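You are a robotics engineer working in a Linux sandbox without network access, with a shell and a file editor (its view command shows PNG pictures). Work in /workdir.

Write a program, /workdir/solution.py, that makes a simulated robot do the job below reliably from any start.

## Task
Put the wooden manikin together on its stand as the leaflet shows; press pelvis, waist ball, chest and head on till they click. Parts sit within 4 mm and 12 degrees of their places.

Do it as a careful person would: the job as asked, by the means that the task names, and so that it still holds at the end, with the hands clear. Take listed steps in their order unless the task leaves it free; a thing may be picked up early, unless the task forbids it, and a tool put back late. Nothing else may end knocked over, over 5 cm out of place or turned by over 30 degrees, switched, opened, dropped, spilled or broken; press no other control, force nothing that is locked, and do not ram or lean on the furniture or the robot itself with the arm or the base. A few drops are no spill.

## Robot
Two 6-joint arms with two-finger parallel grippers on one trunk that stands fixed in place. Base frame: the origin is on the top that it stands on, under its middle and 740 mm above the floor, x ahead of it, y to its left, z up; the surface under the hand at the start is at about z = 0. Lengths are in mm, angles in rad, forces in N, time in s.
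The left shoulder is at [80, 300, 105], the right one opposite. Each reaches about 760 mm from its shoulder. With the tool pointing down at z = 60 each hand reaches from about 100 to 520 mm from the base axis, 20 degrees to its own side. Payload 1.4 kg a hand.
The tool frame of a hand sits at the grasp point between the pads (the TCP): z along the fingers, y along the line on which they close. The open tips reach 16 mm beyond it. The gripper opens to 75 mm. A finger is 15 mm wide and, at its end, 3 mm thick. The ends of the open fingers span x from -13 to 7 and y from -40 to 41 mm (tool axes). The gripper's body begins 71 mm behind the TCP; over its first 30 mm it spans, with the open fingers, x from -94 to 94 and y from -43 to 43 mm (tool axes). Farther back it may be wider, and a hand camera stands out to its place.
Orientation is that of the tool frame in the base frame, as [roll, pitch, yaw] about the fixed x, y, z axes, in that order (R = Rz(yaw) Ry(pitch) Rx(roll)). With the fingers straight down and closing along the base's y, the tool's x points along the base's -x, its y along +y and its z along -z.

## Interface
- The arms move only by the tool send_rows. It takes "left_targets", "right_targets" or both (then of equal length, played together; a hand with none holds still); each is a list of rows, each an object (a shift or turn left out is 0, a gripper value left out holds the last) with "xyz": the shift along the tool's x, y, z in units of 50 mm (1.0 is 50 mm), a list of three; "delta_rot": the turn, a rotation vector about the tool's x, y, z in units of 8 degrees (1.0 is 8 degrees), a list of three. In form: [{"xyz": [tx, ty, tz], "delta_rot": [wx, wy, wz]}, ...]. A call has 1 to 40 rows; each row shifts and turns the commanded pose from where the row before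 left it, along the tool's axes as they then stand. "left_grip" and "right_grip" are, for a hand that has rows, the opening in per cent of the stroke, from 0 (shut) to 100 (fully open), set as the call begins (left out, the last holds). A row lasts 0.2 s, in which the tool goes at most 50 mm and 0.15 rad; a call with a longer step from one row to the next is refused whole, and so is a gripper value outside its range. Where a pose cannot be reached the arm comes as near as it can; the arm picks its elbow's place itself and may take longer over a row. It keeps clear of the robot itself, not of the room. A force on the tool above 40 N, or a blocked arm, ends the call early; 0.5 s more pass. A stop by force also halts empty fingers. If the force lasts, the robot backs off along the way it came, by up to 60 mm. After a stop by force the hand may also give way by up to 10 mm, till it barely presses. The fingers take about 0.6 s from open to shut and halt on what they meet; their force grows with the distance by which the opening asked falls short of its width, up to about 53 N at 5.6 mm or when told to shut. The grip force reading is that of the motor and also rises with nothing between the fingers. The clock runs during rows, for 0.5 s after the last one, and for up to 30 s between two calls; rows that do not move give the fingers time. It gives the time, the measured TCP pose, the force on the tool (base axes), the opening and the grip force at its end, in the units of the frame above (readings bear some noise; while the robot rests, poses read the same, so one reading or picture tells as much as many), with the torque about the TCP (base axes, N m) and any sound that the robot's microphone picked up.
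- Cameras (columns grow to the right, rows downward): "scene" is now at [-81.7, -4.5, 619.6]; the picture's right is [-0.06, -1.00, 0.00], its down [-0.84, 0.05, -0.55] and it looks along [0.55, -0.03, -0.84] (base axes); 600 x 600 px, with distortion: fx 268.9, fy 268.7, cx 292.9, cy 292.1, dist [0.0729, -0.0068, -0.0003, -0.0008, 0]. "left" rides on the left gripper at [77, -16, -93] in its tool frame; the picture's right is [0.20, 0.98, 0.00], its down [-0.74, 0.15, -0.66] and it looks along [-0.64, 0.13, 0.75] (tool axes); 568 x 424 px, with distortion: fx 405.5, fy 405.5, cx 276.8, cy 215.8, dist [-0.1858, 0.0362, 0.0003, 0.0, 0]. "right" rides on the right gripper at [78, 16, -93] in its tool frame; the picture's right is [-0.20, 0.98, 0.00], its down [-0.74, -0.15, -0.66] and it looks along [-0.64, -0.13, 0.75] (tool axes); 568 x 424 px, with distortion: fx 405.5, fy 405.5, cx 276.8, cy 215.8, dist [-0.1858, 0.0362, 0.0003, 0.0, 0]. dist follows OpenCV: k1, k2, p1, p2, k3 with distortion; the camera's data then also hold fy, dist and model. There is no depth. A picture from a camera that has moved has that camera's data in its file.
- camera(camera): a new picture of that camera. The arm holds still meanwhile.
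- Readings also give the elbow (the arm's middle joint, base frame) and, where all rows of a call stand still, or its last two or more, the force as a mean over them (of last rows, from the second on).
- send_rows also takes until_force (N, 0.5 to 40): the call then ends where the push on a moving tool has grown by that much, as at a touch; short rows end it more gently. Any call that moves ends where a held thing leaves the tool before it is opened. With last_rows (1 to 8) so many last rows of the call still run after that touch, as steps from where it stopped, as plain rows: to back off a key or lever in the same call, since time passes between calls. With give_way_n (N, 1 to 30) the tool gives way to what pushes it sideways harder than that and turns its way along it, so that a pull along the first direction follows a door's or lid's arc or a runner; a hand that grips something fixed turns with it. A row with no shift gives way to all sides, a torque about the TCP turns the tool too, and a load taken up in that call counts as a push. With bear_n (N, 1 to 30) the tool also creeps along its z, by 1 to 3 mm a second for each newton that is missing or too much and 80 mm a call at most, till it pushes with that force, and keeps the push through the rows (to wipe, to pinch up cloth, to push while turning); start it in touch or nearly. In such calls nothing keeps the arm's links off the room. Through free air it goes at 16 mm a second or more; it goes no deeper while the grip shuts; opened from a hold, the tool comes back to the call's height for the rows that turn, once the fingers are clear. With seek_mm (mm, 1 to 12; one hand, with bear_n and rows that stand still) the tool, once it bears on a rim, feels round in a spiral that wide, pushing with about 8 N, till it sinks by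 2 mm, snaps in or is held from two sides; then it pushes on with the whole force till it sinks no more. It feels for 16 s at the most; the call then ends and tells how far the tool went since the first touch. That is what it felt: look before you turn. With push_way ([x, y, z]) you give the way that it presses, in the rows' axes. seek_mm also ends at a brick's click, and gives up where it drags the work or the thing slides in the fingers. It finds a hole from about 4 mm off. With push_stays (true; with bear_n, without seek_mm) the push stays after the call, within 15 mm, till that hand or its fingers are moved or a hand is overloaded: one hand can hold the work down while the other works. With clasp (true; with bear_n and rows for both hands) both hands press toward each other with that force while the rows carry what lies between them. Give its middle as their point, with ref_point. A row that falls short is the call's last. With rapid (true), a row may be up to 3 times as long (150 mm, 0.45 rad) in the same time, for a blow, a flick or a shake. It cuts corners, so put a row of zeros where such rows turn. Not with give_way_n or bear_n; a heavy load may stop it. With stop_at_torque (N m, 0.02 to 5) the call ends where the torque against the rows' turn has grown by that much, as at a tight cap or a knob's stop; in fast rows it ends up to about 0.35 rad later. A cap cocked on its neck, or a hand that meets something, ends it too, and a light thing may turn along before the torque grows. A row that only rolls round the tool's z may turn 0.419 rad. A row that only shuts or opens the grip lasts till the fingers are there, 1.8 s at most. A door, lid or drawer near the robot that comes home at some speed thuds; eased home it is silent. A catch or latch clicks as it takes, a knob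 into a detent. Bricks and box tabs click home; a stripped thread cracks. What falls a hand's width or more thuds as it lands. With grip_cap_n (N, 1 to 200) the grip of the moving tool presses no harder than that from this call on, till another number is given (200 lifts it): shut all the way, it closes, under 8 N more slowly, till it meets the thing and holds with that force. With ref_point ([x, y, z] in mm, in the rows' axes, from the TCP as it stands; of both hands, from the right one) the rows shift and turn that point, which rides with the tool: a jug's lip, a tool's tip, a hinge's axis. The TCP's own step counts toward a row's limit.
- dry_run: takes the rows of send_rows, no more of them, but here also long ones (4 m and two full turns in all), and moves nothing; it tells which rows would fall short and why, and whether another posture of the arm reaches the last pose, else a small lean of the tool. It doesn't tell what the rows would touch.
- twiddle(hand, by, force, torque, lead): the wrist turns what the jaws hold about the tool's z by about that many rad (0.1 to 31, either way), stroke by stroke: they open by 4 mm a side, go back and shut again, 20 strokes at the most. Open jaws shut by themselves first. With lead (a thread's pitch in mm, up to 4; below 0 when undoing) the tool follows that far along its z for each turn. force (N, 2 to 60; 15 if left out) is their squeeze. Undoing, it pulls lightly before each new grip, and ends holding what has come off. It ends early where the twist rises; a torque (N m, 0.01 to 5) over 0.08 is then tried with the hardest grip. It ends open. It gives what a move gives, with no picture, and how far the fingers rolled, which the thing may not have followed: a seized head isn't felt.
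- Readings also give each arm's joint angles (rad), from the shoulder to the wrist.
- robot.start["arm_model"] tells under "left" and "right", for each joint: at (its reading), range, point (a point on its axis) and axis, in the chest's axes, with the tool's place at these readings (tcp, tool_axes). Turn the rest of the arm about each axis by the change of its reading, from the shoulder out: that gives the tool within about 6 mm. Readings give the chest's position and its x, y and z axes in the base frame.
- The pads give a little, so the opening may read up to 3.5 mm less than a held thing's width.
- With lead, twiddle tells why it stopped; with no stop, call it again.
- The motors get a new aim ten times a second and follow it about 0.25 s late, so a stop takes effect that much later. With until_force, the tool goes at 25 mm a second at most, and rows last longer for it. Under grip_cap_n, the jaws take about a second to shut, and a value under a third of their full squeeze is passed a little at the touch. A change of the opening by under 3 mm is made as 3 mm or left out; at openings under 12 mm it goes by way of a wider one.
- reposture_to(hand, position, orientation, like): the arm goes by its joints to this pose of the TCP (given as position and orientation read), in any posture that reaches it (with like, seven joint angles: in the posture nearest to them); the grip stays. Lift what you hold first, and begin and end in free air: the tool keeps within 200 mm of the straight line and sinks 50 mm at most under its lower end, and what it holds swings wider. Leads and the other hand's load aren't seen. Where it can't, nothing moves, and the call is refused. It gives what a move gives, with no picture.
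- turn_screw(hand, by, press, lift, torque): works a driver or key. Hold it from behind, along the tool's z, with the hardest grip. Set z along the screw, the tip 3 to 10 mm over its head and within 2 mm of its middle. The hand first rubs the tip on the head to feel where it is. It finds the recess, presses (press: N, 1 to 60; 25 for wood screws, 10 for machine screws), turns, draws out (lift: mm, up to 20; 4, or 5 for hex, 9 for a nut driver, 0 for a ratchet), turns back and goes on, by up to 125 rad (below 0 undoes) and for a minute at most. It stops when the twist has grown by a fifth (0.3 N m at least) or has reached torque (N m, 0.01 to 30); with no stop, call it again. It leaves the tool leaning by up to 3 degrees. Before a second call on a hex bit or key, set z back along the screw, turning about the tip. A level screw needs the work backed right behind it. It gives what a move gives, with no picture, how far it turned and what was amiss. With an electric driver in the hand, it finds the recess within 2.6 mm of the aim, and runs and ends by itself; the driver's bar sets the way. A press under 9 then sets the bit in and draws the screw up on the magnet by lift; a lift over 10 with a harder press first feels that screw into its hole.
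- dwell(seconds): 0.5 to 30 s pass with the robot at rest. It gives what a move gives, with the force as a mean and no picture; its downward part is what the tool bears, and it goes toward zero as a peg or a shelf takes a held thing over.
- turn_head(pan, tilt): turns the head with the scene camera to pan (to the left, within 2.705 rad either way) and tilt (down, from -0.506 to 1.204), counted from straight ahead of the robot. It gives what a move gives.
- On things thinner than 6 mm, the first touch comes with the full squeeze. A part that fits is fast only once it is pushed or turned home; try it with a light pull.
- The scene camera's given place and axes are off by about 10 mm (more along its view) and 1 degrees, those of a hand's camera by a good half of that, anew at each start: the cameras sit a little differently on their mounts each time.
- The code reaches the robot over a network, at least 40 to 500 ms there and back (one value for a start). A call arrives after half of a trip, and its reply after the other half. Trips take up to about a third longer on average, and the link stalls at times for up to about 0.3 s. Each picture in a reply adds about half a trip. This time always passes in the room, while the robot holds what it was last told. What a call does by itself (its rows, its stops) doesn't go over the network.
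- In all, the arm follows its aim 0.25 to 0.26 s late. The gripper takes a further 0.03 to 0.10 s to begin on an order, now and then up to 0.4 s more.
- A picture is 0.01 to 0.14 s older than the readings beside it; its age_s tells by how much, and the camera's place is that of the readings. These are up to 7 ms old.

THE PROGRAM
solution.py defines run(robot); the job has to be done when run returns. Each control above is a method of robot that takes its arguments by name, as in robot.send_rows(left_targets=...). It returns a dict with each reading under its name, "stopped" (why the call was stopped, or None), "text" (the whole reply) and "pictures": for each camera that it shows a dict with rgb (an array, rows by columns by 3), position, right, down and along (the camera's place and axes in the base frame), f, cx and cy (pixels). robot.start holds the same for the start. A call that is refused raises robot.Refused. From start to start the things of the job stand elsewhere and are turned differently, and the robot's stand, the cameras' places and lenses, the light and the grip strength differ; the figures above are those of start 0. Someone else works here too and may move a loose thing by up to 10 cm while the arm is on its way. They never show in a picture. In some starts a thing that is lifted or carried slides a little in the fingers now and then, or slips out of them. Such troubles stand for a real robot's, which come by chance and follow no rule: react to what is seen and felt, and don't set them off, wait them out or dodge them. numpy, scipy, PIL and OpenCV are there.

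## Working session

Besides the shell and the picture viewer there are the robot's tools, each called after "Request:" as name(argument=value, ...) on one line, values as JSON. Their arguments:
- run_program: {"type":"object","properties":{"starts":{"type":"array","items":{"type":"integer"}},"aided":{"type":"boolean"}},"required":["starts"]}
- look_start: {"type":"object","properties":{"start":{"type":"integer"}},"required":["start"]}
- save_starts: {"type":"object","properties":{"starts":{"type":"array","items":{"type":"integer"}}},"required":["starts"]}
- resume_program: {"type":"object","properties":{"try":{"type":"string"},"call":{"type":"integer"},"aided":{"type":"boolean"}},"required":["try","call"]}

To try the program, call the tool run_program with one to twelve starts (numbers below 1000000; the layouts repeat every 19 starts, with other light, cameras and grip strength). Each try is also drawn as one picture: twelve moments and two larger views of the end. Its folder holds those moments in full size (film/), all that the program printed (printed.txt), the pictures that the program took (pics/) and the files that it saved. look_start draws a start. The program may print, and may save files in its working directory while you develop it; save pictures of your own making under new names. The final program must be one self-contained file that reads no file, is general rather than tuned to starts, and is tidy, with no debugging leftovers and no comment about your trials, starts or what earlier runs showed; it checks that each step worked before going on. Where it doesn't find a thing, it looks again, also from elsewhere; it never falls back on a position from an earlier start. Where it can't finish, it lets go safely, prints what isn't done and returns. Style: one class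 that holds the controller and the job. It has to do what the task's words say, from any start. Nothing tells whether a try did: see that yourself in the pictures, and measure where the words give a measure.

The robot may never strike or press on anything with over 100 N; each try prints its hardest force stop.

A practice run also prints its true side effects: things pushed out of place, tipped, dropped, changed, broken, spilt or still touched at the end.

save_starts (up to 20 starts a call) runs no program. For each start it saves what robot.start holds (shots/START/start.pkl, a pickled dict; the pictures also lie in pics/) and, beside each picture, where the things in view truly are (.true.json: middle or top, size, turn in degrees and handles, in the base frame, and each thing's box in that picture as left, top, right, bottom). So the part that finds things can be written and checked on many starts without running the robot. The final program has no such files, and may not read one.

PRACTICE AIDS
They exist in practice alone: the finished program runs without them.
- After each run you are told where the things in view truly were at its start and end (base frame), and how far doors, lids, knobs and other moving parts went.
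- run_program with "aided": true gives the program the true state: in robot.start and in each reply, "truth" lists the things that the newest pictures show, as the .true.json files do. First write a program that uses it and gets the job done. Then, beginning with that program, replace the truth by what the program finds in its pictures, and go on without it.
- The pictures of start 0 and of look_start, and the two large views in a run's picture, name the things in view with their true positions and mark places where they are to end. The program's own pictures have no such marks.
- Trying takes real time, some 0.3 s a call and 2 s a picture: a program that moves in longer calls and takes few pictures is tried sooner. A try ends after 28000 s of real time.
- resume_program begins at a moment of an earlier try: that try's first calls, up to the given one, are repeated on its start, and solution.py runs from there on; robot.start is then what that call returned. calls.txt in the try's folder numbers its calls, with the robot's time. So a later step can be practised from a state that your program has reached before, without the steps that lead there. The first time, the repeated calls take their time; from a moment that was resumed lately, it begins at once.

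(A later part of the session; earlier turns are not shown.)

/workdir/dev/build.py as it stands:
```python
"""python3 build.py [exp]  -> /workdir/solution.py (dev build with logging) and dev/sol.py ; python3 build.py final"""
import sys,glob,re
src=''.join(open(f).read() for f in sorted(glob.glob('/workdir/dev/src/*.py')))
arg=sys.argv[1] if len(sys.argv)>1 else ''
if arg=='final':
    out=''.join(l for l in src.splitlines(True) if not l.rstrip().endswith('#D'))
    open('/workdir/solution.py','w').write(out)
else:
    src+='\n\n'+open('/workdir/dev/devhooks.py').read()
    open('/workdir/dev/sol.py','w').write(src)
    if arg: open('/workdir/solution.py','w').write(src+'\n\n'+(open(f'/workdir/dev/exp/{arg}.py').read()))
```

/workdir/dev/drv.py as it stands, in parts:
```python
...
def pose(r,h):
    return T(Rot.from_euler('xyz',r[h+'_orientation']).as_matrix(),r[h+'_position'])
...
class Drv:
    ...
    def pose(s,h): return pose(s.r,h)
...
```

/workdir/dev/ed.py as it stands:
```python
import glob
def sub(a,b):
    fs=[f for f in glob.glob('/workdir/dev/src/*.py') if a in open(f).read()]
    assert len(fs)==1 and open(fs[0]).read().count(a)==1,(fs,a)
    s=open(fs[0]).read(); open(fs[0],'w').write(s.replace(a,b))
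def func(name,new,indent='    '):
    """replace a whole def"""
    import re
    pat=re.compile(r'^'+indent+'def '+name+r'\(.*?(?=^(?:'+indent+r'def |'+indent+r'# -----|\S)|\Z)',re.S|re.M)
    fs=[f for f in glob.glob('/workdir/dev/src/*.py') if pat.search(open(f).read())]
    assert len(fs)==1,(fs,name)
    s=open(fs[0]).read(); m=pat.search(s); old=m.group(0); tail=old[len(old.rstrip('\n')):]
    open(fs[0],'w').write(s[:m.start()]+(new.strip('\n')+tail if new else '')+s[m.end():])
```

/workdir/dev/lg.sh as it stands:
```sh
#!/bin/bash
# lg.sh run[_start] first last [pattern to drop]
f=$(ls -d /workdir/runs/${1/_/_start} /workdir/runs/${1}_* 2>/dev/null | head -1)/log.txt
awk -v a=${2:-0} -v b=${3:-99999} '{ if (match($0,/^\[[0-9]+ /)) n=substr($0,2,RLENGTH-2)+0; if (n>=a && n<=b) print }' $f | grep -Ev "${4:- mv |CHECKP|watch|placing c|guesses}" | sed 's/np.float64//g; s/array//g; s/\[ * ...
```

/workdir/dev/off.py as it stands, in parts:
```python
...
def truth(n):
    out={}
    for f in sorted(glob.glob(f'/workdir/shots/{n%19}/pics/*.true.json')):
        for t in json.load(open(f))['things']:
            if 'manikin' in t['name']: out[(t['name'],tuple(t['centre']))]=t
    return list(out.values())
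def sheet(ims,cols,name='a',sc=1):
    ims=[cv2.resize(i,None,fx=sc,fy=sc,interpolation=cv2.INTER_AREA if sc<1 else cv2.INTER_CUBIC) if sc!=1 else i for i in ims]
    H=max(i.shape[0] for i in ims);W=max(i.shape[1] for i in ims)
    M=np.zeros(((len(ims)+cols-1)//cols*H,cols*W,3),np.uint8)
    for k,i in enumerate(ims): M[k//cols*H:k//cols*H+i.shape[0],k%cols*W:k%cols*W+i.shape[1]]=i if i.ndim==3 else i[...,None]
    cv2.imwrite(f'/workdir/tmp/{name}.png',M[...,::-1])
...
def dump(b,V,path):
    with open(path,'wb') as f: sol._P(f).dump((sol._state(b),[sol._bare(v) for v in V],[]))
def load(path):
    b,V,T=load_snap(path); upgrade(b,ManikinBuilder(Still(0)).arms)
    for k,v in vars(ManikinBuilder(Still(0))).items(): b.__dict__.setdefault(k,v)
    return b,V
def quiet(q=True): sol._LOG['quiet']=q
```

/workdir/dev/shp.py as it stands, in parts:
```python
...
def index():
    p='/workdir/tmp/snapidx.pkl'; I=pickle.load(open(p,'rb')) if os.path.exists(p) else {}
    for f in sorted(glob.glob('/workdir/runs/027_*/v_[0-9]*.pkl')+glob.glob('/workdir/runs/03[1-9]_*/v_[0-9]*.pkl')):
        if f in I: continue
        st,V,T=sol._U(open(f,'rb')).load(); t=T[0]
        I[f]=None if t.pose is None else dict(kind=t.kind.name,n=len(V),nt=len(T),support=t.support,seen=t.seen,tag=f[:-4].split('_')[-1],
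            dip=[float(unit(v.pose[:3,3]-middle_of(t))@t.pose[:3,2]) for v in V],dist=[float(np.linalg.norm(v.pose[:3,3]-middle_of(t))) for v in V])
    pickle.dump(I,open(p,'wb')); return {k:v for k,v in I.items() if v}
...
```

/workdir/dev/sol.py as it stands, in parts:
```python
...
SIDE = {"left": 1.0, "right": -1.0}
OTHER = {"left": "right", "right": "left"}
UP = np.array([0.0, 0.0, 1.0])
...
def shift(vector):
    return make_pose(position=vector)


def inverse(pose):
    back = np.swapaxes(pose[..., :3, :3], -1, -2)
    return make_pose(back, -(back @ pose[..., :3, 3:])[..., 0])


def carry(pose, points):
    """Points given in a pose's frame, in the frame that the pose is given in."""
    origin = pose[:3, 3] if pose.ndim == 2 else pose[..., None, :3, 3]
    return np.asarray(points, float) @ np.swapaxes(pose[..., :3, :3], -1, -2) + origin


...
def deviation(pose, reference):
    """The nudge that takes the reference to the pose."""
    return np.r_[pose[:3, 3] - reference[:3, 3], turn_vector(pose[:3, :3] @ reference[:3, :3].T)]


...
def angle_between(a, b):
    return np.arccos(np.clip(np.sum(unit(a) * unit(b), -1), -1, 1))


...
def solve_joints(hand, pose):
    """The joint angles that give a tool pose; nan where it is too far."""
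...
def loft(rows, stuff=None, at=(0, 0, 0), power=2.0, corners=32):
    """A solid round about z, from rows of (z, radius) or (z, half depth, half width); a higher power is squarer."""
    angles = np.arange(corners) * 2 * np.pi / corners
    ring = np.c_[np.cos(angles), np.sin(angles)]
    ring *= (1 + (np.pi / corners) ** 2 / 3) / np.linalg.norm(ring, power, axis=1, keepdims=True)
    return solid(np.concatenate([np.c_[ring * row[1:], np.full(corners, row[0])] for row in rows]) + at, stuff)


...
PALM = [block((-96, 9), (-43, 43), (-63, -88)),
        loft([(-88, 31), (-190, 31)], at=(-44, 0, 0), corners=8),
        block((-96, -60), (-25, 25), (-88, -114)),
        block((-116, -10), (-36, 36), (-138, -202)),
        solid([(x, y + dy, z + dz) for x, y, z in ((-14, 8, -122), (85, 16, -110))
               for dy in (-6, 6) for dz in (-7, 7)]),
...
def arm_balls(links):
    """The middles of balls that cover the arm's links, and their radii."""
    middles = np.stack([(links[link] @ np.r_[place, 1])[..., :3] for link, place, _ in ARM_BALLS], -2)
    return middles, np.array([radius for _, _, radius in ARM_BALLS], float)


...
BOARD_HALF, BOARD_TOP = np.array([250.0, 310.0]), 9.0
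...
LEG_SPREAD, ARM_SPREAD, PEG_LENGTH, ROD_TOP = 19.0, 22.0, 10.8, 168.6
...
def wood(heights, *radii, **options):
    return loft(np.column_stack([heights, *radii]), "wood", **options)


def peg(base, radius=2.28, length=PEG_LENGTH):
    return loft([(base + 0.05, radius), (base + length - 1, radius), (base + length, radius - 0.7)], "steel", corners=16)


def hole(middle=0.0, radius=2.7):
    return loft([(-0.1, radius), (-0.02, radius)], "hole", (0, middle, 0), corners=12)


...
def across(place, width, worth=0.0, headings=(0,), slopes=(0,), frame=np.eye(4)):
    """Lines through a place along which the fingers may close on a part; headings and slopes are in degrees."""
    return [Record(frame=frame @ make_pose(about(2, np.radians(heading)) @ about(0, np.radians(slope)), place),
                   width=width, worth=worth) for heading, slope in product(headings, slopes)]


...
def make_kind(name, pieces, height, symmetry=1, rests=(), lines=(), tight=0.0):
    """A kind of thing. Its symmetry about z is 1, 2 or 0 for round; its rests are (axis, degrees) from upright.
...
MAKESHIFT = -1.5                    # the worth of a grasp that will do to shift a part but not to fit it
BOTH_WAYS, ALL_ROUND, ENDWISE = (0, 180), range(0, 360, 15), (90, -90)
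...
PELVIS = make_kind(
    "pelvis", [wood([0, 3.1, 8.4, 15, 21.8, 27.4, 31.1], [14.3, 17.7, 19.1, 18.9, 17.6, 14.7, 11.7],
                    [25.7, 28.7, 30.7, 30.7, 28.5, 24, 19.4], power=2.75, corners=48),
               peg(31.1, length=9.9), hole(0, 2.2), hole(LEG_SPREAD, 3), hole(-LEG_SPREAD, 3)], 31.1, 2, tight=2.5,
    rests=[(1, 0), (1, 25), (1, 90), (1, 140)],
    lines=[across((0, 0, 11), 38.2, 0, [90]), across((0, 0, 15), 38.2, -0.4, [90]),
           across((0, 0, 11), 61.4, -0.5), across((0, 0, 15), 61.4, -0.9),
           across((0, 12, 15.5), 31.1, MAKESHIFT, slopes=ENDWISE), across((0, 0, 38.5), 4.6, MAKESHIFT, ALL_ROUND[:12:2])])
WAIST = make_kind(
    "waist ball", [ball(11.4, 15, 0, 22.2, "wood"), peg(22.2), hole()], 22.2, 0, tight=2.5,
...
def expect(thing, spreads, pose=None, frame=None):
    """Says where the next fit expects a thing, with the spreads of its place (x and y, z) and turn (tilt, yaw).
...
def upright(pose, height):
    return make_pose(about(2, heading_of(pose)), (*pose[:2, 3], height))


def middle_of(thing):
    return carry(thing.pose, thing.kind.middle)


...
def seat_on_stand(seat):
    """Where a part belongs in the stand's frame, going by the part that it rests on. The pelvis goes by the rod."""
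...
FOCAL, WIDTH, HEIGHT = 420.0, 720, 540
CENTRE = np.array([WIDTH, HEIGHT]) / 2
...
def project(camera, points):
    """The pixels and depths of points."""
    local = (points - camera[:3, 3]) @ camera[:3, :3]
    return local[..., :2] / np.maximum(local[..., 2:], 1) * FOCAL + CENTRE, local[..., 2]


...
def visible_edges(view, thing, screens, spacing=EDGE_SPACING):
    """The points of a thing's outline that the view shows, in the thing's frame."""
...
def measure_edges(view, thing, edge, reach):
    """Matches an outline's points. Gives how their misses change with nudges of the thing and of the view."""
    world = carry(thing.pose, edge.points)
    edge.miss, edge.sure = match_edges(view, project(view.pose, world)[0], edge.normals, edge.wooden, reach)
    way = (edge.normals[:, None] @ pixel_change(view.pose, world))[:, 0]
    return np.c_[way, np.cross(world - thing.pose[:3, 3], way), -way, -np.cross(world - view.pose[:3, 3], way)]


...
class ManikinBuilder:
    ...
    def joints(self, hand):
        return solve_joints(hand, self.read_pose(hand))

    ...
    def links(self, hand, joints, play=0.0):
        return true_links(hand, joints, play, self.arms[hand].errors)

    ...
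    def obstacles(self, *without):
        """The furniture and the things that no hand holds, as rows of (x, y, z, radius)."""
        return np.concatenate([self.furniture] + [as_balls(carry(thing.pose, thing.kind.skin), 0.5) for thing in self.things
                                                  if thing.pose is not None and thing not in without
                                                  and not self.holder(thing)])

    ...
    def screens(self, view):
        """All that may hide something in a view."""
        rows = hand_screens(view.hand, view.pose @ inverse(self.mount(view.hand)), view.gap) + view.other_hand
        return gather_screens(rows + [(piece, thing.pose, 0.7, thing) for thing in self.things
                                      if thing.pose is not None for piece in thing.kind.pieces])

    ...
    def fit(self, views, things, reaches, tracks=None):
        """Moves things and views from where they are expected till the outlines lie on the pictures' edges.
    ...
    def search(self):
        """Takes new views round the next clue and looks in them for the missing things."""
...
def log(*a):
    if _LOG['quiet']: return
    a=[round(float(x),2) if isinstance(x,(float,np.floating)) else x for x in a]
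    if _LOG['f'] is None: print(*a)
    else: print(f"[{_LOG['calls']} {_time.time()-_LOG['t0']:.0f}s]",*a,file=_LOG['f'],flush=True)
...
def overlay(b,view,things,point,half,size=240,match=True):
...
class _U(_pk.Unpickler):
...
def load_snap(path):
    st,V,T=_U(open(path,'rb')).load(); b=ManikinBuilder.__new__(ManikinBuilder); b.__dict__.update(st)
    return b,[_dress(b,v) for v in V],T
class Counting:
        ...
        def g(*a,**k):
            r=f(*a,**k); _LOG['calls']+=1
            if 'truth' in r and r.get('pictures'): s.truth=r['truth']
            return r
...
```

View /workdir/tmp/a.png

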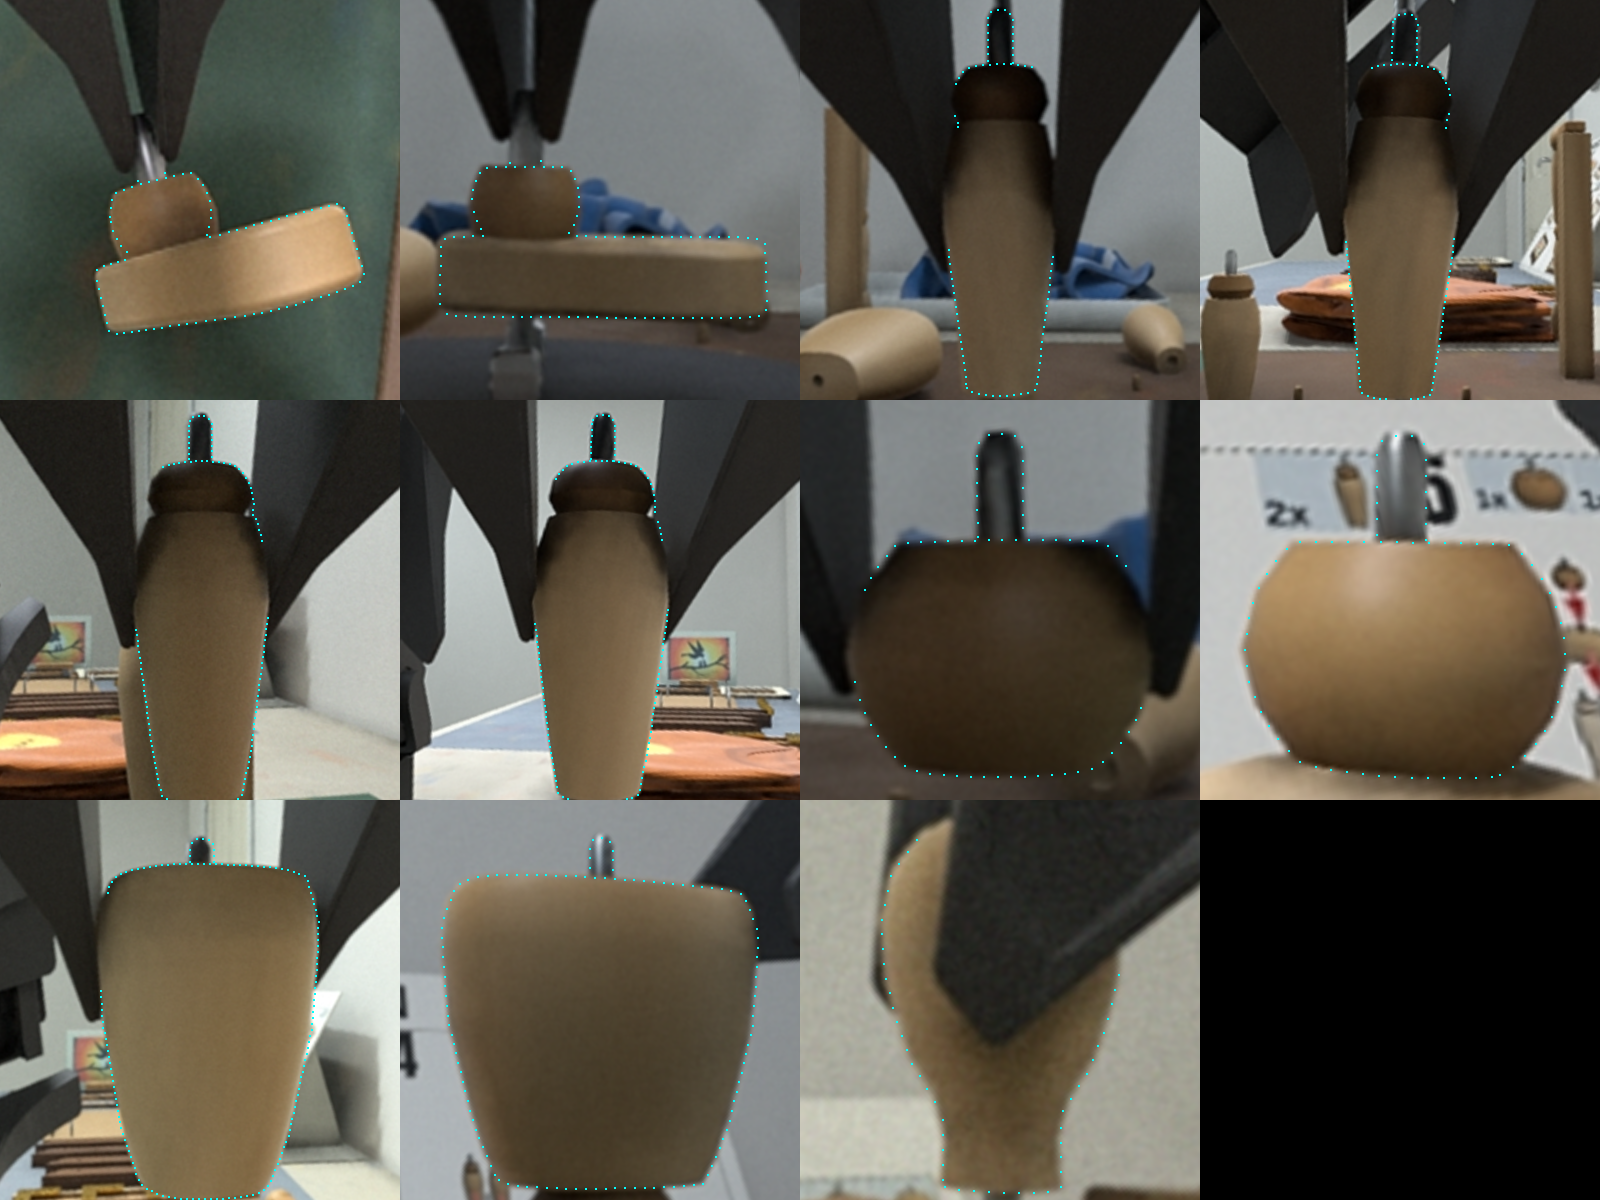

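```bash
cd /workdir/dev; cat > shp2.py <<'EOF'
from shp import *
I=index()
fs=[f for f,i in I.items() if i['kind']=='pelvis' and i['n']==2 and i['support']>0.35]
by={}
for f in fs: by.setdefault(os.path.dirname(f),[]).append(f)
fs=[f for g in by.values() for f in g[::max(1,len(g)//4)][:4]+g[-1:]]; fs=list(dict.fromkeys(fs)); print(len(fs))
S=[load_snap(f) for f in fs]
def pieces(p):
    z=np.r_[0,p[:5]]; top=p[4]
    return [wood(z,p[5:11],p[11:17],power=p[17],corners=48),peg(top,length=p[18]),hole(0,2.2),hole(LEG_SPREAD,3),hole(-LEG_SPREAD,3)]
p=np.r_[5.9,11.8,17.7,23.6,29.5, 17.7,19.1,18.9,17.9,15.5,11.7, 28.5,30.7,30.7,29,25.5,19.4, 2.75,10.8]
p0=p.copy(); sig=np.r_[[.7]*4,3,[3]*12,1,1]
for b,V,T in S: T[0].pose=T[0].pose@shift(UP*1.8)
for it in range(6):
    K=make_kind('pelvis',pieces(p),p[4],2); P0=pieces(p); PD=[pieces(p+0.05*e) for e in np.eye(len(p))]
    H=np.diag(sig**-2); g=-(p-p0)/sig**2; sup=[]
    for b,V,T in S:
        t=T[0]; t.kind=K; expect(t,(1.5,1.5,0.1,0.05)); expect(T[1],(1.5,0.8,0.004,0.015),upright(T[1].pose,BOARD_TOP))
        b.fit(V,T,[6,4,2.5,1.5,1.5] if it<2 else [2.5,1.5,1.5]); sup.append(t.support); A=[];r=[];w=[]
        for v in V:
            e=visible_edges(v,t,b.screens(v),3); reach=2.5 if it<3 else 1.5
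            if len(e.points)<5: continue
            J=measure_edges(v,t,e,reach)[:,:6]; cam=inverse(t.pose)@v.pose
            def h(P): return np.choose(e.piece.clip(max=1),[(project(cam,q.points)[0]@e.normals.T).max(0) for q in P[:2]])
            h0=h(P0); Js=np.array([(h(P)-h0)/0.05 for P in PD]).T
            A.append(np.c_[Js,J]); r.append(e.miss); w.append(e.sure*(e.piece<2)/(1+(e.miss/(0.7*reach))**2)**2)
        A=np.concatenate(A);r=np.concatenate(r);w=np.concatenate(w); N=A.T*w@A; q=A.T@(w*r); n=len(p)
        N[n:,n:]+=np.diag(np.array([1,1,1,.05,.05,.05])**-2); G=N[:n,n:]@np.linalg.inv(N[n:,n:])
        H+=N[:n,:n]-G@N[n:,:n]; g+=q[:n]-G@q[n:]
    p=p+np.linalg.solve(H,g); print(np.mean(sup).round(3),p,flush=True)
print('sd',np.sqrt(np.diag(np.linalg.inv(H))))
print([(deviation(T[0].pose,T[1].pose@seat_on_stand(b.seats[6]))[:3]).round(1) for f,(b,V,T) in zip(fs,S) if 'left' in f])
k=sorted(range(len(S)),key=lambda i:abs(I[fs[i]]['dip'][1]))[:8]
sheet([overlay(S[i][0],S[i][1][1],S[i][2][:1],middle_of(S[i][2][0]),36,400) for i in k],4)
EOF
./r shp2.py
```

```text
29Traceback (most recent call last):
  File "/workdir/dev/shp2.py", line 18, in <module>
    t=T[0]; t.kind=K; expect(t,(1.5,1.5,0.1,0.05)); expect(T[1],(1.5,0.8,0.004,0.015),upright(T[1].pose,BOARD_TOP))
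                                                           ~^^^
IndexError: list index out of range
```

View /workdir/tmp/a.png

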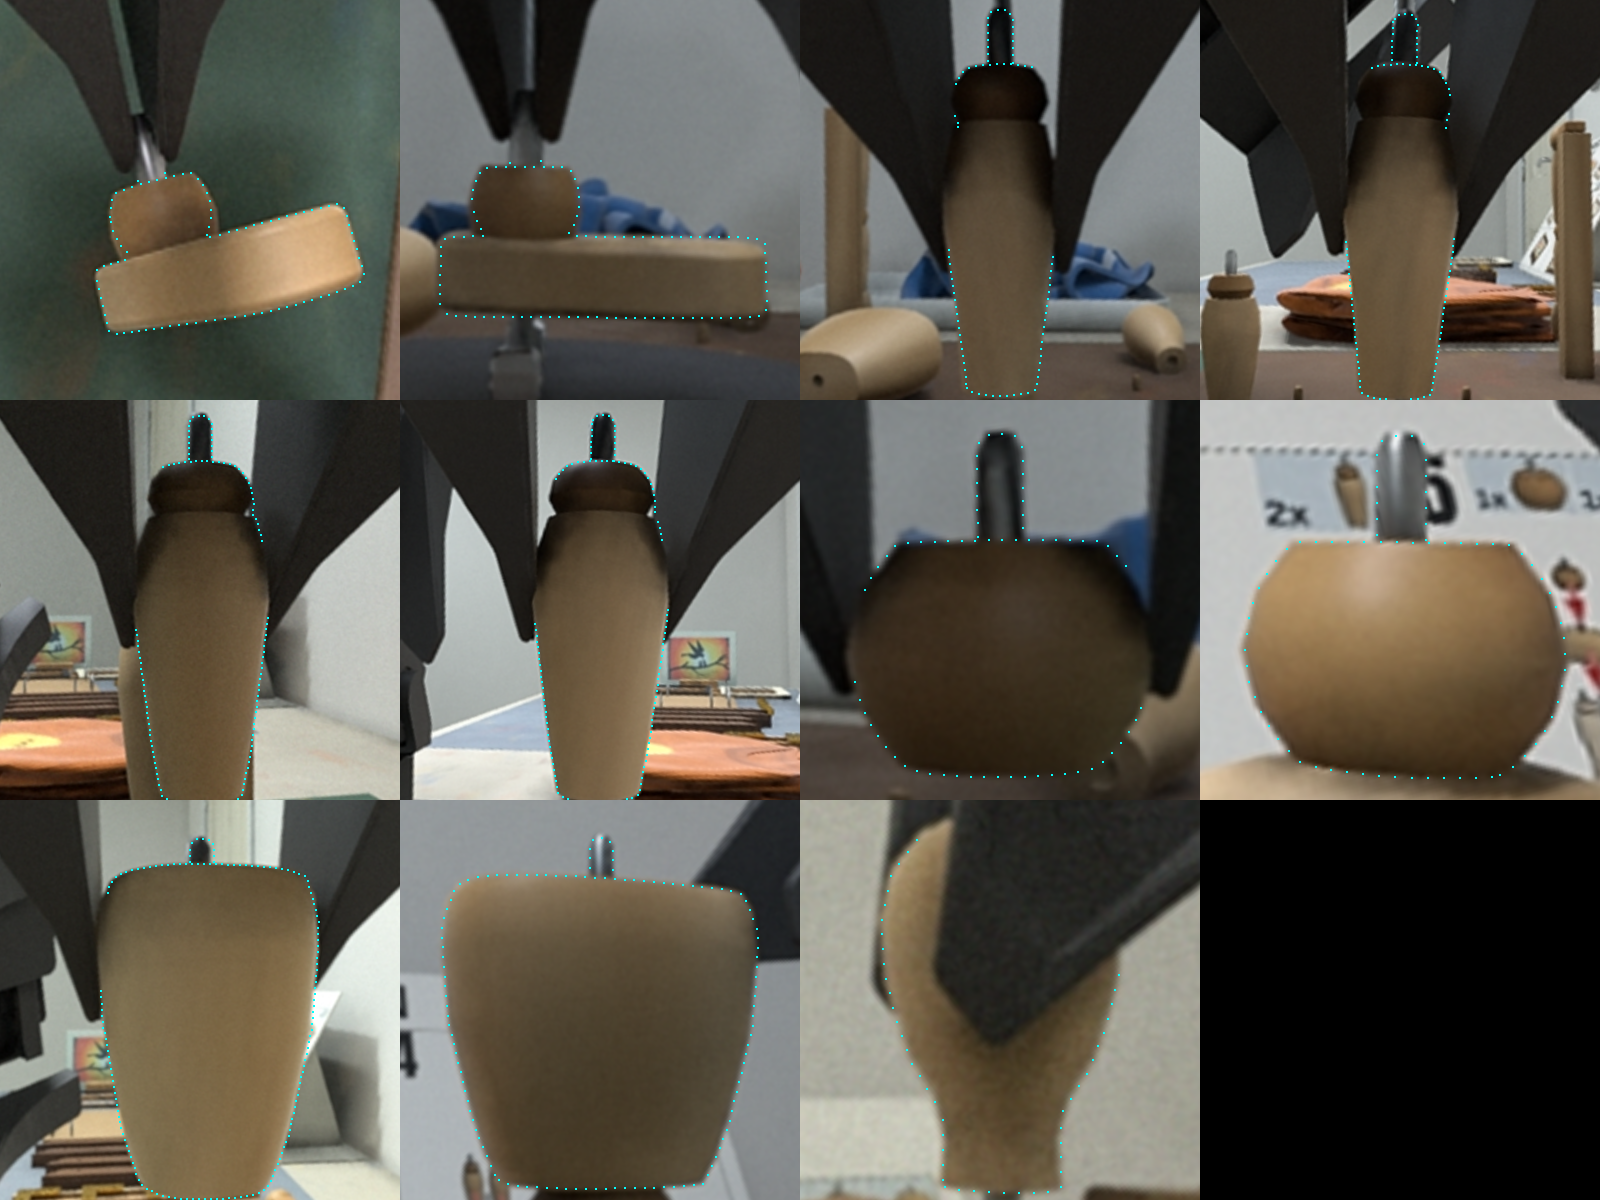

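```bash
cd /workdir/dev; sed -i "s/i\['n'\]==2 and/i['n']==2 and i['nt']==2 and/" shp2.py; sed -i 's/\[:8\]$/[:8:2]/' shp2.py; ./r shp2.py
```

```text
28
0.558 [ 6.36 12.59 17.99 24.74 29.54 17.69 19.16 18.87 17.88 15.18 11.25 28.38 30.87 30.65 28.89 25.   18.44  2.72 10.86]
0.566 [ 6.78 12.61 18.36 25.27 29.59 17.69 19.22 18.88 17.9  14.97 10.97 28.31 31.02 30.57 28.93 24.57 17.74  2.71 10.89]
0.571 [ 7.15 12.52 18.36 25.56 29.63 17.71 19.27 18.91 17.98 14.87 10.79 28.31 31.12 30.51 29.07 24.34 17.19  2.7  10.9 ]
0.569 [ 7.07 12.18 18.08 25.53 29.66 17.73 19.29 18.97 18.06 14.98 10.71 28.35 31.15 30.56 29.19 24.45 16.95  2.69 10.89]
0.569 [ 7.14 12.18 17.97 25.59 29.69 17.75 19.3  19.01 18.09 15.03 10.62 28.34 31.22 30.51 29.3  24.4  16.71  2.68 10.88]
0.569 [ 7.09 12.   17.76 25.62 29.71 17.77 19.3  19.05 18.15 15.09 10.55 28.34 31.28 30.5  29.42 24.42 16.5   2.68 10.87]
sd [0.37 0.63 0.42 0.19 0.04 0.05 0.04 0.08 0.13 0.15 0.14 0.07 0.06 0.14 0.16 0.27 0.2  0.02 0.05]
[array([ 0.5, -0.2,  0.4]), array([-0.2,  0.1,  0.3]), array([-0.5, -0.1,  0.4]), array([-0.3, -0.1,  0.5]), array([-0.5, -0. ,  0.6]), array([-0.1,  0.1,  0.3])]
```

View /workdir/tmp/a.png

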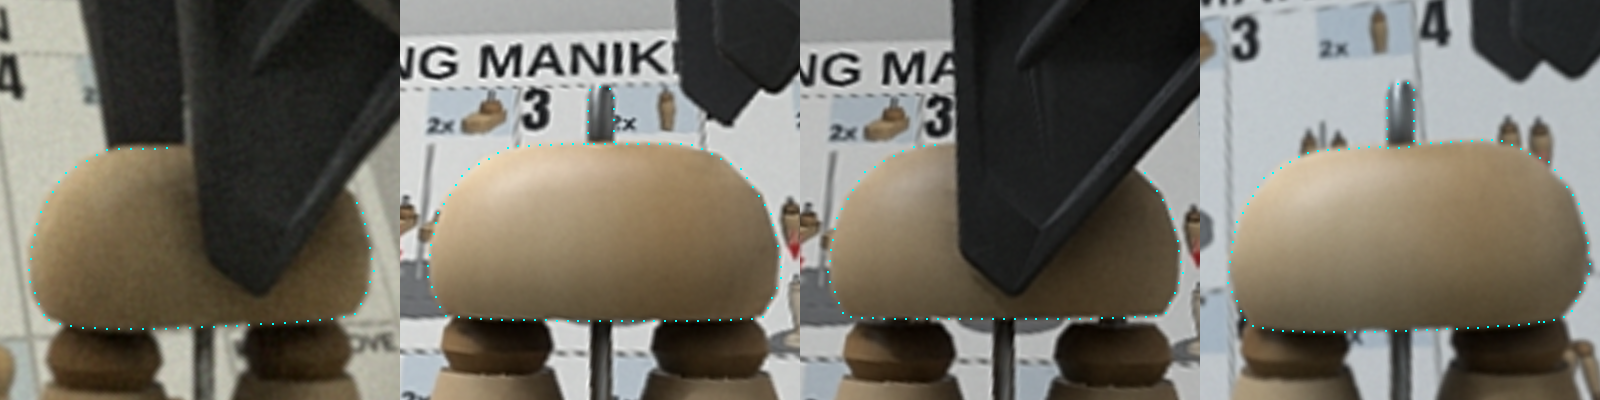

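```bash
cd /workdir/dev; cat > /tmp/e1.py <<'EOF'
from ed import *
sub('''    "pelvis", [wood([0, 3.1, 8.4, 15, 21.8, 27.4, 31.1], [14.3, 17.7, 19.1, 18.9, 17.6, 14.7, 11.7],
                    [25.7, 28.7, 30.7, 30.7, 28.5, 24, 19.4], power=2.75, corners=48),
               peg(31.1, length=9.9), hole(0, 2.2), hole(LEG_SPREAD, 3), hole(-LEG_SPREAD, 3)], 31.1, 2, tight=2.5,
    rests=[(1, 0), (1, 25), (1, 90), (1, 140)],
    lines=[across((0, 0, 11), 38.2, 0, [90]), across((0, 0, 15), 38.2, -0.4, [90]),
           across((0, 0, 11), 61.4, -0.5), across((0, 0, 15), 61.4, -0.9),
           across((0, 12, 15.5), 31.1, MAKESHIFT, slopes=ENDWISE), across((0, 0, 38.5), 4.6, MAKESHIFT, ALL_ROUND[:12:2])])
''','''    "pelvis", [wood([0, 7.1, 12, 17.8, 25.6, 29.7], [17.8, 19.3, 19.05, 18.15, 15.1, 10.6],
                    [28.3, 31.2, 30.6, 29.4, 24.4, 16.5], power=2.7, corners=48),
               peg(29.7), hole(0, 2.2), hole(LEG_SPREAD, 3), hole(-LEG_SPREAD, 3)], 30.4, 2, tight=2.5,
    rests=[(1, 0), (1, 90), (1, 140)],
    lines=[across((0, 0, 9), 38.6, 0, [90]), across((0, 0, 13), 38.6, -0.4, [90]),
           across((0, 0, 9), 62.2, -0.7), across((0, 0, 13), 62.2, -1.1),
           across((0, 11, 14.85), 29.7, MAKESHIFT, slopes=ENDWISE), across((0, 0, 37.5), 4.6, MAKESHIFT, ALL_ROUND[:12:2])])
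''')
sub('def peg(base, radius=2.28, length=PEG_LENGTH):\n    return loft([(base + 0.05, radius), (base + length - 1, radius), (base + length, radius - 0.7)], "steel", corners=16)',
 'def peg(base, radius=2.28):\n    return loft([(base + 0.05, radius), (base + PEG_LENGTH - 1, radius), (base + PEG_LENGTH, radius - 0.7)], "steel", corners=16)')
EOF
./r /tmp/e1.py; python3 build.py main; cat > /tmp/v.py <<'EOF'
import glob,re,numpy as np
np.set_printoptions(precision=2,suppress=True)
D={}
for f in glob.glob('/workdir/runs/027_*/log.txt')+glob.glob('/workdir/runs/03*/log.txt'):
    for l in open(f):
        m=re.search(r'LEFT (?:left |right )?([a-z ]+) \[(.*?)\]',l)
        if m: D.setdefault(m[1],[]).append(np.array(m[2].split(),float))
for k,v in D.items(): v=np.array(v); print(k,len(v),np.median(v,0),np.median(abs(v-np.median(v,0)),0))
from off import *
quiet()
for n in range(19):
    for t in truth(n):
        if 'pelvis' in t['name']: print(t['tilt'],end=' ')
for n in ('0343','0352','0450'):
    b,V,T=load_snap(f'/workdir/runs/031_start11/v_{n}_held.pkl'); t=T[0]; p=t.pose@shift(UP*1.8)
    expect(t,(2,1,.12,.04),p); b.fit(V,T,[10,6,4,2.5,1.5,1.5]); print(t.support,deviation(t.pose,p)*[1,1,1,57,57,57])
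EOF
./r /tmp/v.py
```

```text
foot 17 [-0.21  0.17  0.12 -0.19  0.27 -0.37] [0.29 0.29 0.11 0.29 0.2  0.56]
shin 17 [ 0.02 -0.24 -0.22  0.27 -0.17  0.  ] [0.16 0.47 0.13 0.32 0.13 0.  ]
thigh 12 [ 0.03  0.01 -0.03  0.11  0.08  0.  ] [0.15 0.2  0.19 0.11 0.2  0.  ]
pelvis 6 [-0.3   0.02 -1.18  0.3   0.36 -0.16] [0.09 0.09 0.18 0.11 0.2  0.46]
waist ball 6 [-0.18  0.05  0.69 -0.14 -0.23  0.  ] [0.1  0.19 0.14 0.17 0.02 0.  ]
chest 4 [ 0.04  0.12  0.34  0.05  0.05 -0.41] [0.11 0.25 0.05 0.1  0.17 0.68]
arm 6 [-0.37 -0.04  0.71 -2.11 -0.18  2.36] [0.19 0.08 0.05 0.38 0.3  0.55]
head 1 [-0.35  0.    0.31 -0.4   1.18  0.  ] [0. 0. 0. 0. 0. 0.]
0 0 0 0 0 0 0 0 0 17 0 0 14 0 0 0 11 0 0 0.5999287516424984 [ 1.58 -0.36  0.2  -1.17 -5.21 -3.54]
0.5382691601950771 [ 1.58 -0.13  0.51 -0.97 -6.42 -2.74]
0.5909437331543341 [ 0.68  0.11  0.49 -0.75 -6.05 -0.08]
```

```bash
cd /workdir/dev; W=190 ./lg.sh 031_12 600 625 'CHECKP|watch|placing c|guesses' | head -22; echo; W=230 ./lg.sh 031_11 515 521 'CHECKP|watch|guesses'
```

```text
[600 1362s] LEFT left arm [0.31 -0.03 0.66 -2.52 -0.25 2.52] 0.68 249 False
[600 1365s] PLAN arm right fit 15 5.24 [419.38 -263.84 144.24] 18.6 [1.54 25.81 5.14] [-0.19 -0.63 -0.76]
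[601 1368s] mv r 1 {'right_grip': 44.8} at [276. -54.1 278.4] lag [0.1 1. 0.3] F [-0.3, -0.4, 1.0] gap 33.6 0.1 
[602 1372s] mv r 24 at [409.9 -312.4 178.7] lag [0.3 2.2 0.1] F [-1.9, 0.1, 0.2] gap 33.6 0.1 
[603 1372s] recheck arm [-0.65 -1.22 0.24 -1.06 0.07 -1.32] 0.55 102
[604 1373s] mv r 2 at [413.1 -301.4 164. ] lag [0.9 2.4 -0.8] F [1.3, -1.6, 1.7] gap 33.6 0.0 
[605 1374s] mv r 5 at [418. -290. 148.] lag [1.5 1.3 -1.8] F [3.4, -1.2, 2.3] gap 33.6 0.0 
[606 1375s] mv r 2 at [417.4 -289.9 149.8] lag [2.1 2. -1.1] F [2.2, -0.2, 0.1] gap 33.6 0.0 
[607 1376s] close 0.47 142 [0. 0. 0. 0. 0. 0.] [-1.02 -0.87 -0.12]
[608 1378s] mv r 1 {'right_grip': 0.0, 'grip_cap_n': 30.0} at [416.3 -290.6 149.3] lag [1. 1. -1.5] F [2.5, -1.7, 1.9] gap 17.5 28.2 
[609 1383s] mv r 7 at [417.2 -291.8 154.7] lag [1.6 -0. -26.4] F [-0.5, 1.7, -9.8] gap 17.3 27.1 
[610 1384s] in hand [-0.44 0.46 -3.25 -4.61 -1.57 0.8 ] 0.44 107
[611 1387s] mv l 1 {'left_grip': 100.0} at [325.1 47.4 300.8] lag [4. -0. -0.5] F [0.2, -0.5, -0.1] gap 75.0 0.1 
[612 1393s] mv r 15 at [407.9 -297.8 234.9] lag [78.3 -214. -70. ] F [0.4, -0.2, 0.1] gap 0.0 0.0 stopped in row 3 (right hand): the held thing left the tool; the commanded pose is now the m
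[612 1393s] SETBACK the right arm stopped: stopped in row 3 (right hand): the held thing left the tool; the commanded pose is now the measured one
[614 1396s] mv r 10 at [363.2 -392.4 174.6] lag [-1.8 0. -0.6] F [2.6, -1.3, 0.6] gap 0.0 0.1 
[616 1400s] mv r 15 at [296.6 -229. 145. ] lag [0.1 -1.2 0.2] F [1.4, 0.0, 0.9] gap 0.0 0.0 
[618 1404s] mv r 18 at [430.6 -283.9 191. ] lag [-1.4 0.6 0.6] F [-2.1, 0.7, -1.2] gap 0.0 0.0 
[620 1407s] mv r 12 at [421.3 -432. 201.1] lag [-1.6 0.2 -0.6] F [-0.4, 2.4, -1.0] gap 0.0 0.0 
[622 1412s] mv r 28 at [297.1 -364.2 164.3] lag [0.5 0.5 -1. ] F [0.9, -1.1, 1.7] gap 0.0 0.1 
[624 1415s] mv r 18 at [312.3 -168.5 152.6] lag [-0.7 -0.3 0.7] F [-0.3, -0.1, -0.8] gap 0.0 0.0 
[625 1416s] search [421.78 -299.63 0. ] 6

[515 1278s] close 0.71 221 [0.34 -0.08 -0.14 0.26 -0.27 0.07] [0.89 -0.74 -0.28]
[516 1280s] mv r 1 {'right_grip': 0.0, 'grip_cap_n': 30.0} at [471.2 -137.3 38.4] lag [-3.3 3.7 1.1] F [-4.7, -1.5, 0.4] gap 60.7 31.4 
[517 1283s] mv r 7 at [471.7 -137.9 61.7] lag [-3.2 3.3 -5.4] F [2.3, 2.4, -1.1] gap 61.0 33.0 
[518 1283s] in hand [-0.28 -0.44 -0.65 -0.34 0.44 -0.13] 0.61 193
[518 1284s] placing costs [inf inf inf inf] 10.52
[519 1300s] mv r 35 at [180.7 -157.1 82.3] lag [16.8 11.7 20.8] F [-6.8, -3.1, 13.2] gap 61.0 33.0 ['the right forearm leant on something, up to 28 N']
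[520 1301s] in hand [-0.15 -0.09 0.43 -0.72 0.35 -0.16] 0.54 197
[521 1308s] mv r 6 at [222.6 -137.3 67.3] lag [58.9 33.1 30.4] F [-2.5, -0.8, 1.4] gap 61.0 33.2 stopped in row 6 (right hand): the arm was blocked (forearm on something outside); the commanded pose is now the measured one ['the r
[521 1308s] SETBACK the right arm stopped: stopped in row 6 (right hand): the arm was blocked (forearm on something outside); the commanded pose is now the measured one
```

```bash
cd /workdir/dev; cat > /tmp/v.py <<'EOF'
from off import *
quiet()
b,V,T=load_snap('/workdir/runs/031_start11/v_0520_held.pkl')
q=b.joints('right'); L=b.links('right',q); print(np.degrees(q)); print([l[:3,3].round() for l in L], L[-1][:3,2])
m,r=arm_balls(L); O=b.obstacles()
for a,c in zip(m,r):
    d=np.linalg.norm(O[:,:3]-a,axis=1)-O[:,3]-c; print(a.round(),c,d.min().round(),O[d.argmin()].round())
print(b.board[:3,3]); print(b.reading['text'][:200])
EOF
./r /tmp/v.py; grep -n "leant" ../runs/0[23]*/log.txt | cut -c1-60 | head; ls ../runs/031_start11/film
```

```text
[ 27.77  -6.29 125.39  70.2   75.28  44.32]
[array([  62., -301.,  104.]), array([  80., -292.,  105.]), array([  52., -302.,  367.]), array([ 270., -195.,  301.]), array([ 261., -200.,  228.]), array([ 181., -157.,   82.])] [-0.24  0.18 -0.95]
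[  68. -296.  214.] 55.0 204.0 [  0.   0. 200.  45.]
[  63. -298.  264.] 55.0 205.0 [  0.   0. 280.  45.]
[  58. -300.  313.] 55.0 206.0 [  0.   0. 320.  45.]
[  52. -302.  367.] 55.0 207.0 [  0.   0. 360.  45.]
[ 109. -273.  400.] 48.0 201.0 [  0.   0. 400.  45.]
[ 148. -254.  376.] 48.0 202.0 [  0.   0. 360.  45.]
[ 188. -235.  352.] 48.0 167.0 [ 333. -149.  218.    0.]
[ 227. -216.  328.] 48.0 118.0 [ 334. -148.  220.    0.]
[ 270. -195.  301.] 48.0 65.0 [ 334. -148.  220.    0.]
[ 266. -198.  262.] 46.0 47.0 [ 333. -153.  215.    0.]
[ 261. -200.  228.] 46.0 40.0 [ 332. -153.  211.    0.]
[ 468.67 -144.96    0.  ]
t: 996.8
left_position: [304.6, 414.1, 249.8]
left_orientation: [3.135, 0.964, -2.709]
left_force: [1.5, -0.9, 0.6]
left_mean force: [0.71, -0.83, 1.06]
left_moment: [-0.03, 0.06, 0.02]
left_finger_ga
../runs/031_start11/log.txt:713:[519 1300s]   mv r 35  at [ 
../runs/031_start11/log.txt:716:[521 1308s]   mv r 6  at [ 2
../runs/031_start11/log.txt:720:[523 1339s]   mv r 25  at [ 
../runs/031_start12/log.txt:445:[333 727s]   mv l 1 {'left_g
../runs/031_start12/log.txt:980:[763 1749s]   mv r 25  at [ 
../runs/031_start2/log.txt:462:[380 1037s]   mv r 36  at [ 4
../runs/031_start2/log.txt:467:[382 1043s]   mv l 34  at [29
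../runs/031_start2/log.txt:468:[383 1049s]   mv r 30  at [23
00_0s.png
01_39s.png
02_64s.png
03_106s.png
04_188s.png
05_263s.png
06_330s.png
07_464s.png
08_645s.png
09_839s.png
10_930s.png
11_1063s.png
```

```bash
cd /workdir/dev; grep -h "leant" ../runs/0[23]*/log.txt | tr -s ' ' | sed 's/F \[.*gap/gap/' | cut -c1-260; python3 - <<'EOF'
import cv2,numpy as np
a=[cv2.imread(f'/workdir/runs/031_start11/film/{n}.png') for n in ('10_930s','11_1063s')]; print(a[0].shape)
cv2.imwrite('/workdir/tmp/a.png',np.hstack(a))
EOF
```

```text
[519 1300s] mv r 35 at [ 180.7 -157.1 82.3] lag [16.8 11.7 20.8] gap 61.0 33.0 ['the right forearm leant on something, up to 28 N']
[521 1308s] mv r 6 at [ 222.6 -137.3 67.3] lag [58.9 33.1 30.4] gap 61.0 33.2 stopped in row 6 (right hand): the arm was blocked (forearm on something outside); the commanded pose is now the measured one ['the right forearm leant on something, up to 27 N', 'st
[523 1339s] mv r 25 at [ 163.3 -177.8 59.2] lag [-8.3 -2.6 -1.3] gap 61.0 33.0 ['the right forearm leant on something, up to 9 N', 'stops so far: 1']
[333 727s] mv l 1 {'left_grip': 100.0} at [338.4 12.2 177.8] lag [12.8 7.5 -2.4] gap 74.7 0.1 ['the right forearm leant on something, up to 11 N']
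[763 1749s] mv r 25 at [ 430.9 -499.9 180.1] lag [ 7.2 35.2 -0.2] gap 0.0 0.0 stopped in row 22 (right hand): the force on the tool passed its limit at 40 N (the readings are from after the stop); the commanded pose is now the measured one ['the right forearm 
[380 1037s] mv r 36 at [ 441.4 -455.8 187. ] lag [ 2.6 23.5 14.8] gap 74.9 0.1 ['the right forearm leant on something, up to 14 N']
[382 1043s] mv l 34 at [292.2 412.4 240.1] lag [-1.2 0.1 1. ] gap 36.0 0.1 ['the right forearm leant on something, up to 14 N']
[383 1049s] mv r 30 at [239.9 95.1 225.5] lag [-1.7 0. 1.6] gap 74.9 0.0 ['the right forearm leant on something, up to 10 N']
(400, 640, 3)
```

View /workdir/runs/031_start11/film/11_1063s.png

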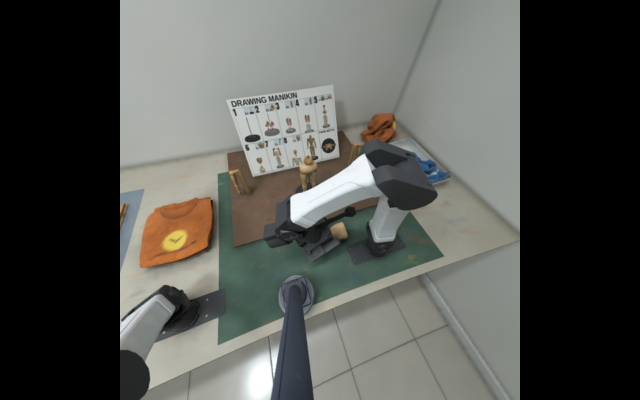

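```bash
cd /workdir/dev; cat > /tmp/v.py <<'EOF'
from off import *
quiet()
b,V,T=load_snap('/workdir/runs/031_start11/v_0520_held.pkl')
print(b.reading['right_joint angles'],b.joints('right'),b.reading['right_elbow']); print('aim',np.degrees(solve_joints('right',b.arms['right'].aim)))
for r,n in (('11','0521'),('12','0332')):
  b,V,T=load_snap(f'/workdir/runs/031_start{r}/ck_{n}.pkl') if r=='12' else load_snap(sorted(glob.glob('/workdir/runs/031_start11/ck_052*.pkl'))[0])
  q=b.joints('right'); L=b.links('right',q); print(np.degrees(q),np.degrees(b.arms['right'].barred)); print([l[:3,3].round() for l in L], L[-1][:3,2]); print(b.reading['text'][-300:])
EOF
./r /tmp/v.py; W=330 ./lg.sh 031_12 331 333 'CHECKP|watch|guesses'; ls ../runs/031_start11/pics | head -3; sed -n '519,523p' ../runs/031_start11/calls.txt | cut -c1-150
```

```text
[0.485, -0.11, 0.0, 2.189, 1.225, 1.314, 0.775] [ 0.48 -0.11  2.19  1.23  1.31  0.77] [51.8, -303.9, 367.1]
aim [ 26.73  -1.35 128.87  70.25  75.08  43.5 ]
[ 27.52  -7.27 127.76  55.45  75.07  44.27] []
[array([  62., -301.,  104.]), array([  80., -292.,  105.]), array([  48., -304.,  367.]), array([ 265., -198.,  295.]), array([ 272., -196.,  221.]), array([ 222., -137.,   67.])] [-0.04  0.28 -0.96]
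_joint angles: [0.482, -0.127, 0.0, 2.231, 0.969, 1.311, 0.773]
right_elbow: [48.0, -306.0, 367.0]
the right forearm leant on something, up to 9 N
chest position: [-0.0, 0.1, 104.8]
chest axes: [[1.0, 0.0, 0.0001], [0.0, 1.0, 0.0], [-0.0001, 0.0, 1.0]]
head pan, tilt: [-0.319, 0.948]
stops so far: 1
[  46.92   -3.35  106.15   74.01   60.69 -101.48] [[  46.96   -0.9   114.72   63.76   60.26 -102.2 ]]
[array([  61., -300.,  102.]), array([  75., -286.,  102.]), array([  61., -294.,  366.]), array([ 235., -111.,  370.]), array([ 237., -111.,  296.]), array([213., -68., 131.])] [-0.35  0.37 -0.86]
ed as far as the arm can: row 31 (row 31: the arm would meet the other arm; short by 24.0 mm and 0.0 rad)
right joints allow a turn about the tool's z of: [0.0, -0.175]
chest position: [-0.0, -0.1, 105.0]
chest axes: [[1.0, 0.0, 0.0], [0.0, 1.0, 0.0], [0.0, 0.0, 1.0]]
head pan, tilt: [-0.054, 1.056]
[331 719s] mv r 1 {'right_grip': 70.9} at [248.2 -29.9 134.2] lag [-2.1 -1.3 1.2] F [0.0, 0.1, 0.2] gap 53.0 0.1 
[332 725s] mv r 36 at [212.5 -67.8 130.9] lag [-0.2 -3.1 71.7] F [0.0, -0.1, 0.2] gap 53.0 0.0 ['right hand out of reach, approached as far as the arm can: row 31 (row 31: the arm would meet the other arm; short by 24.0 mm and 0.0 rad)']
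[332 725s] SETBACK the right arm stopped: out of reach
[332 726s] PLAN pelvis left fit 15 1.95 [201.46 -49.37 6.23] 61.4 [5.95 -0. 20.35] [-0.74 0. -0.67]
[333 727s] mv l 1 {'left_grip': 100.0} at [338.4 12.2 177.8] lag [12.8 7.5 -2.4] F [2.3, 3.4, -1.5] gap 74.7 0.1 ['the right forearm leant on something, up to 11 N']
000_left.json
000_left.png
000_right.json
519 996.8 s send_rows
520 997.1 s camera
521 999.8 s send_rows
522 1002.0 s dwell
523 1013.8 s send_rows
```

```bash
cd /workdir/dev; cat > armv.py <<'EOF'
from off import *
import os
quiet()
C=[]
for f in sorted(glob.glob('/workdir/runs/031_*/v_*.pkl')):
    st,V,T=sol._U(open(f,'rb')).load(); b=ManikinBuilder.__new__(ManikinBuilder); b.__dict__.update(st)
    if 'search' in f or 'survey' in f: V=V[-1:]
    for v in V[-2:]:
        if 'survey' in f: continue
        o=OTHER[v.hand]; L=b.links(o,b.joints(o)); uv,z=project(v.pose,np.array([L[3][:3,3],L[4][:3,3]]))
        if z.min()>150 and (abs(uv-CENTRE)<CENTRE*[.85,.8]).all(): C.append((f,v.hand,z.mean(),(inverse(L[3])@v.pose)[:3,3]))
pickle.dump(C,open('/workdir/tmp/armv.pkl','wb'))
print(len(C))
seen=[]
for c in C:
    if all(angle_between(c[3],s)>0.3 for s in seen): seen.append(c[3]); print(c[0][14:],c[1],c[2].round(),c[3].round())
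EOF
./r armv.py
```

```text
111
031_start11/v_0234_re.pkl left 492.0 [278. 418. 263.]
031_start11/v_0445_held.pkl left 303.0 [-60.  60. 381.]
031_start12/v_0270_re.pkl left 410.0 [-145. -106.  449.]
031_start12/v_0527_held.pkl left 488.0 [ 257.  463. -132.]
031_start12/v_0533_close.pkl right 263.0 [ -3. -41. 351.]
031_start12/v_0539_held.pkl left 370.0 [-24. 293. 311.]
031_start12/v_0570_re.pkl left 591.0 [100. 607. 305.]
031_start18/v_0476_held.pkl left 296.0 [ 38. 339.  36.]
031_start18/v_0476_held.pkl right 334.0 [  54. -158.  364.]
031_start2/v_0172_held.pkl right 287.0 [ 130. -287.  185.]
```

```bash
cd /workdir/dev; cat > armv2.py <<'EOF'
from off import *
quiet()
ims=[]
for f,h in (('031_start11/v_0234_re.pkl','left'),('031_start12/v_0527_held.pkl','left'),('031_start12/v_0570_re.pkl','left'),('031_start18/v_0476_held.pkl','left'),('031_start2/v_0172_held.pkl','right'),('031_start12/v_0533_close.pkl','right')):
    b,V,T=load_snap('/workdir/runs/'+f); v=[v for v in V if v.hand==h][-1]; o=OTHER[h]; L=b.links(o,b.joints(o))
    im=np.ascontiguousarray((255*(v.rgb/255.)**0.6).astype(np.uint8)); m,r=arm_balls(L)
    for a,c in zip(m,r):
        uv,z=project(v.pose,a[None])
        if z[0]>60: cv2.circle(im,tuple(uv[0].astype(int)),int(c*FOCAL/z[0]),(0,255,255),1)
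    for p in PALM:
        uv,z=project(v.pose,carry(L[-1],p.points*(1,-SIDE[o],1)))
        if z.min()>30: cv2.polylines(im,[cv2.convexHull(uv.astype(np.int32))],True,(255,255,0),1)
    for k,c in enumerate(((255,0,0),(0,255,0),(0,0,255))):
        uv,z=project(v.pose,carry(L[3],[(0,0,0),np.eye(3)[k]*100])); cv2.line(im,*map(tuple,uv.astype(int)),c,1)
    ims.append(im)
sheet(ims,3,sc=0.85)
EOF
./r armv2.py && echo ok
```

```text
ok
```

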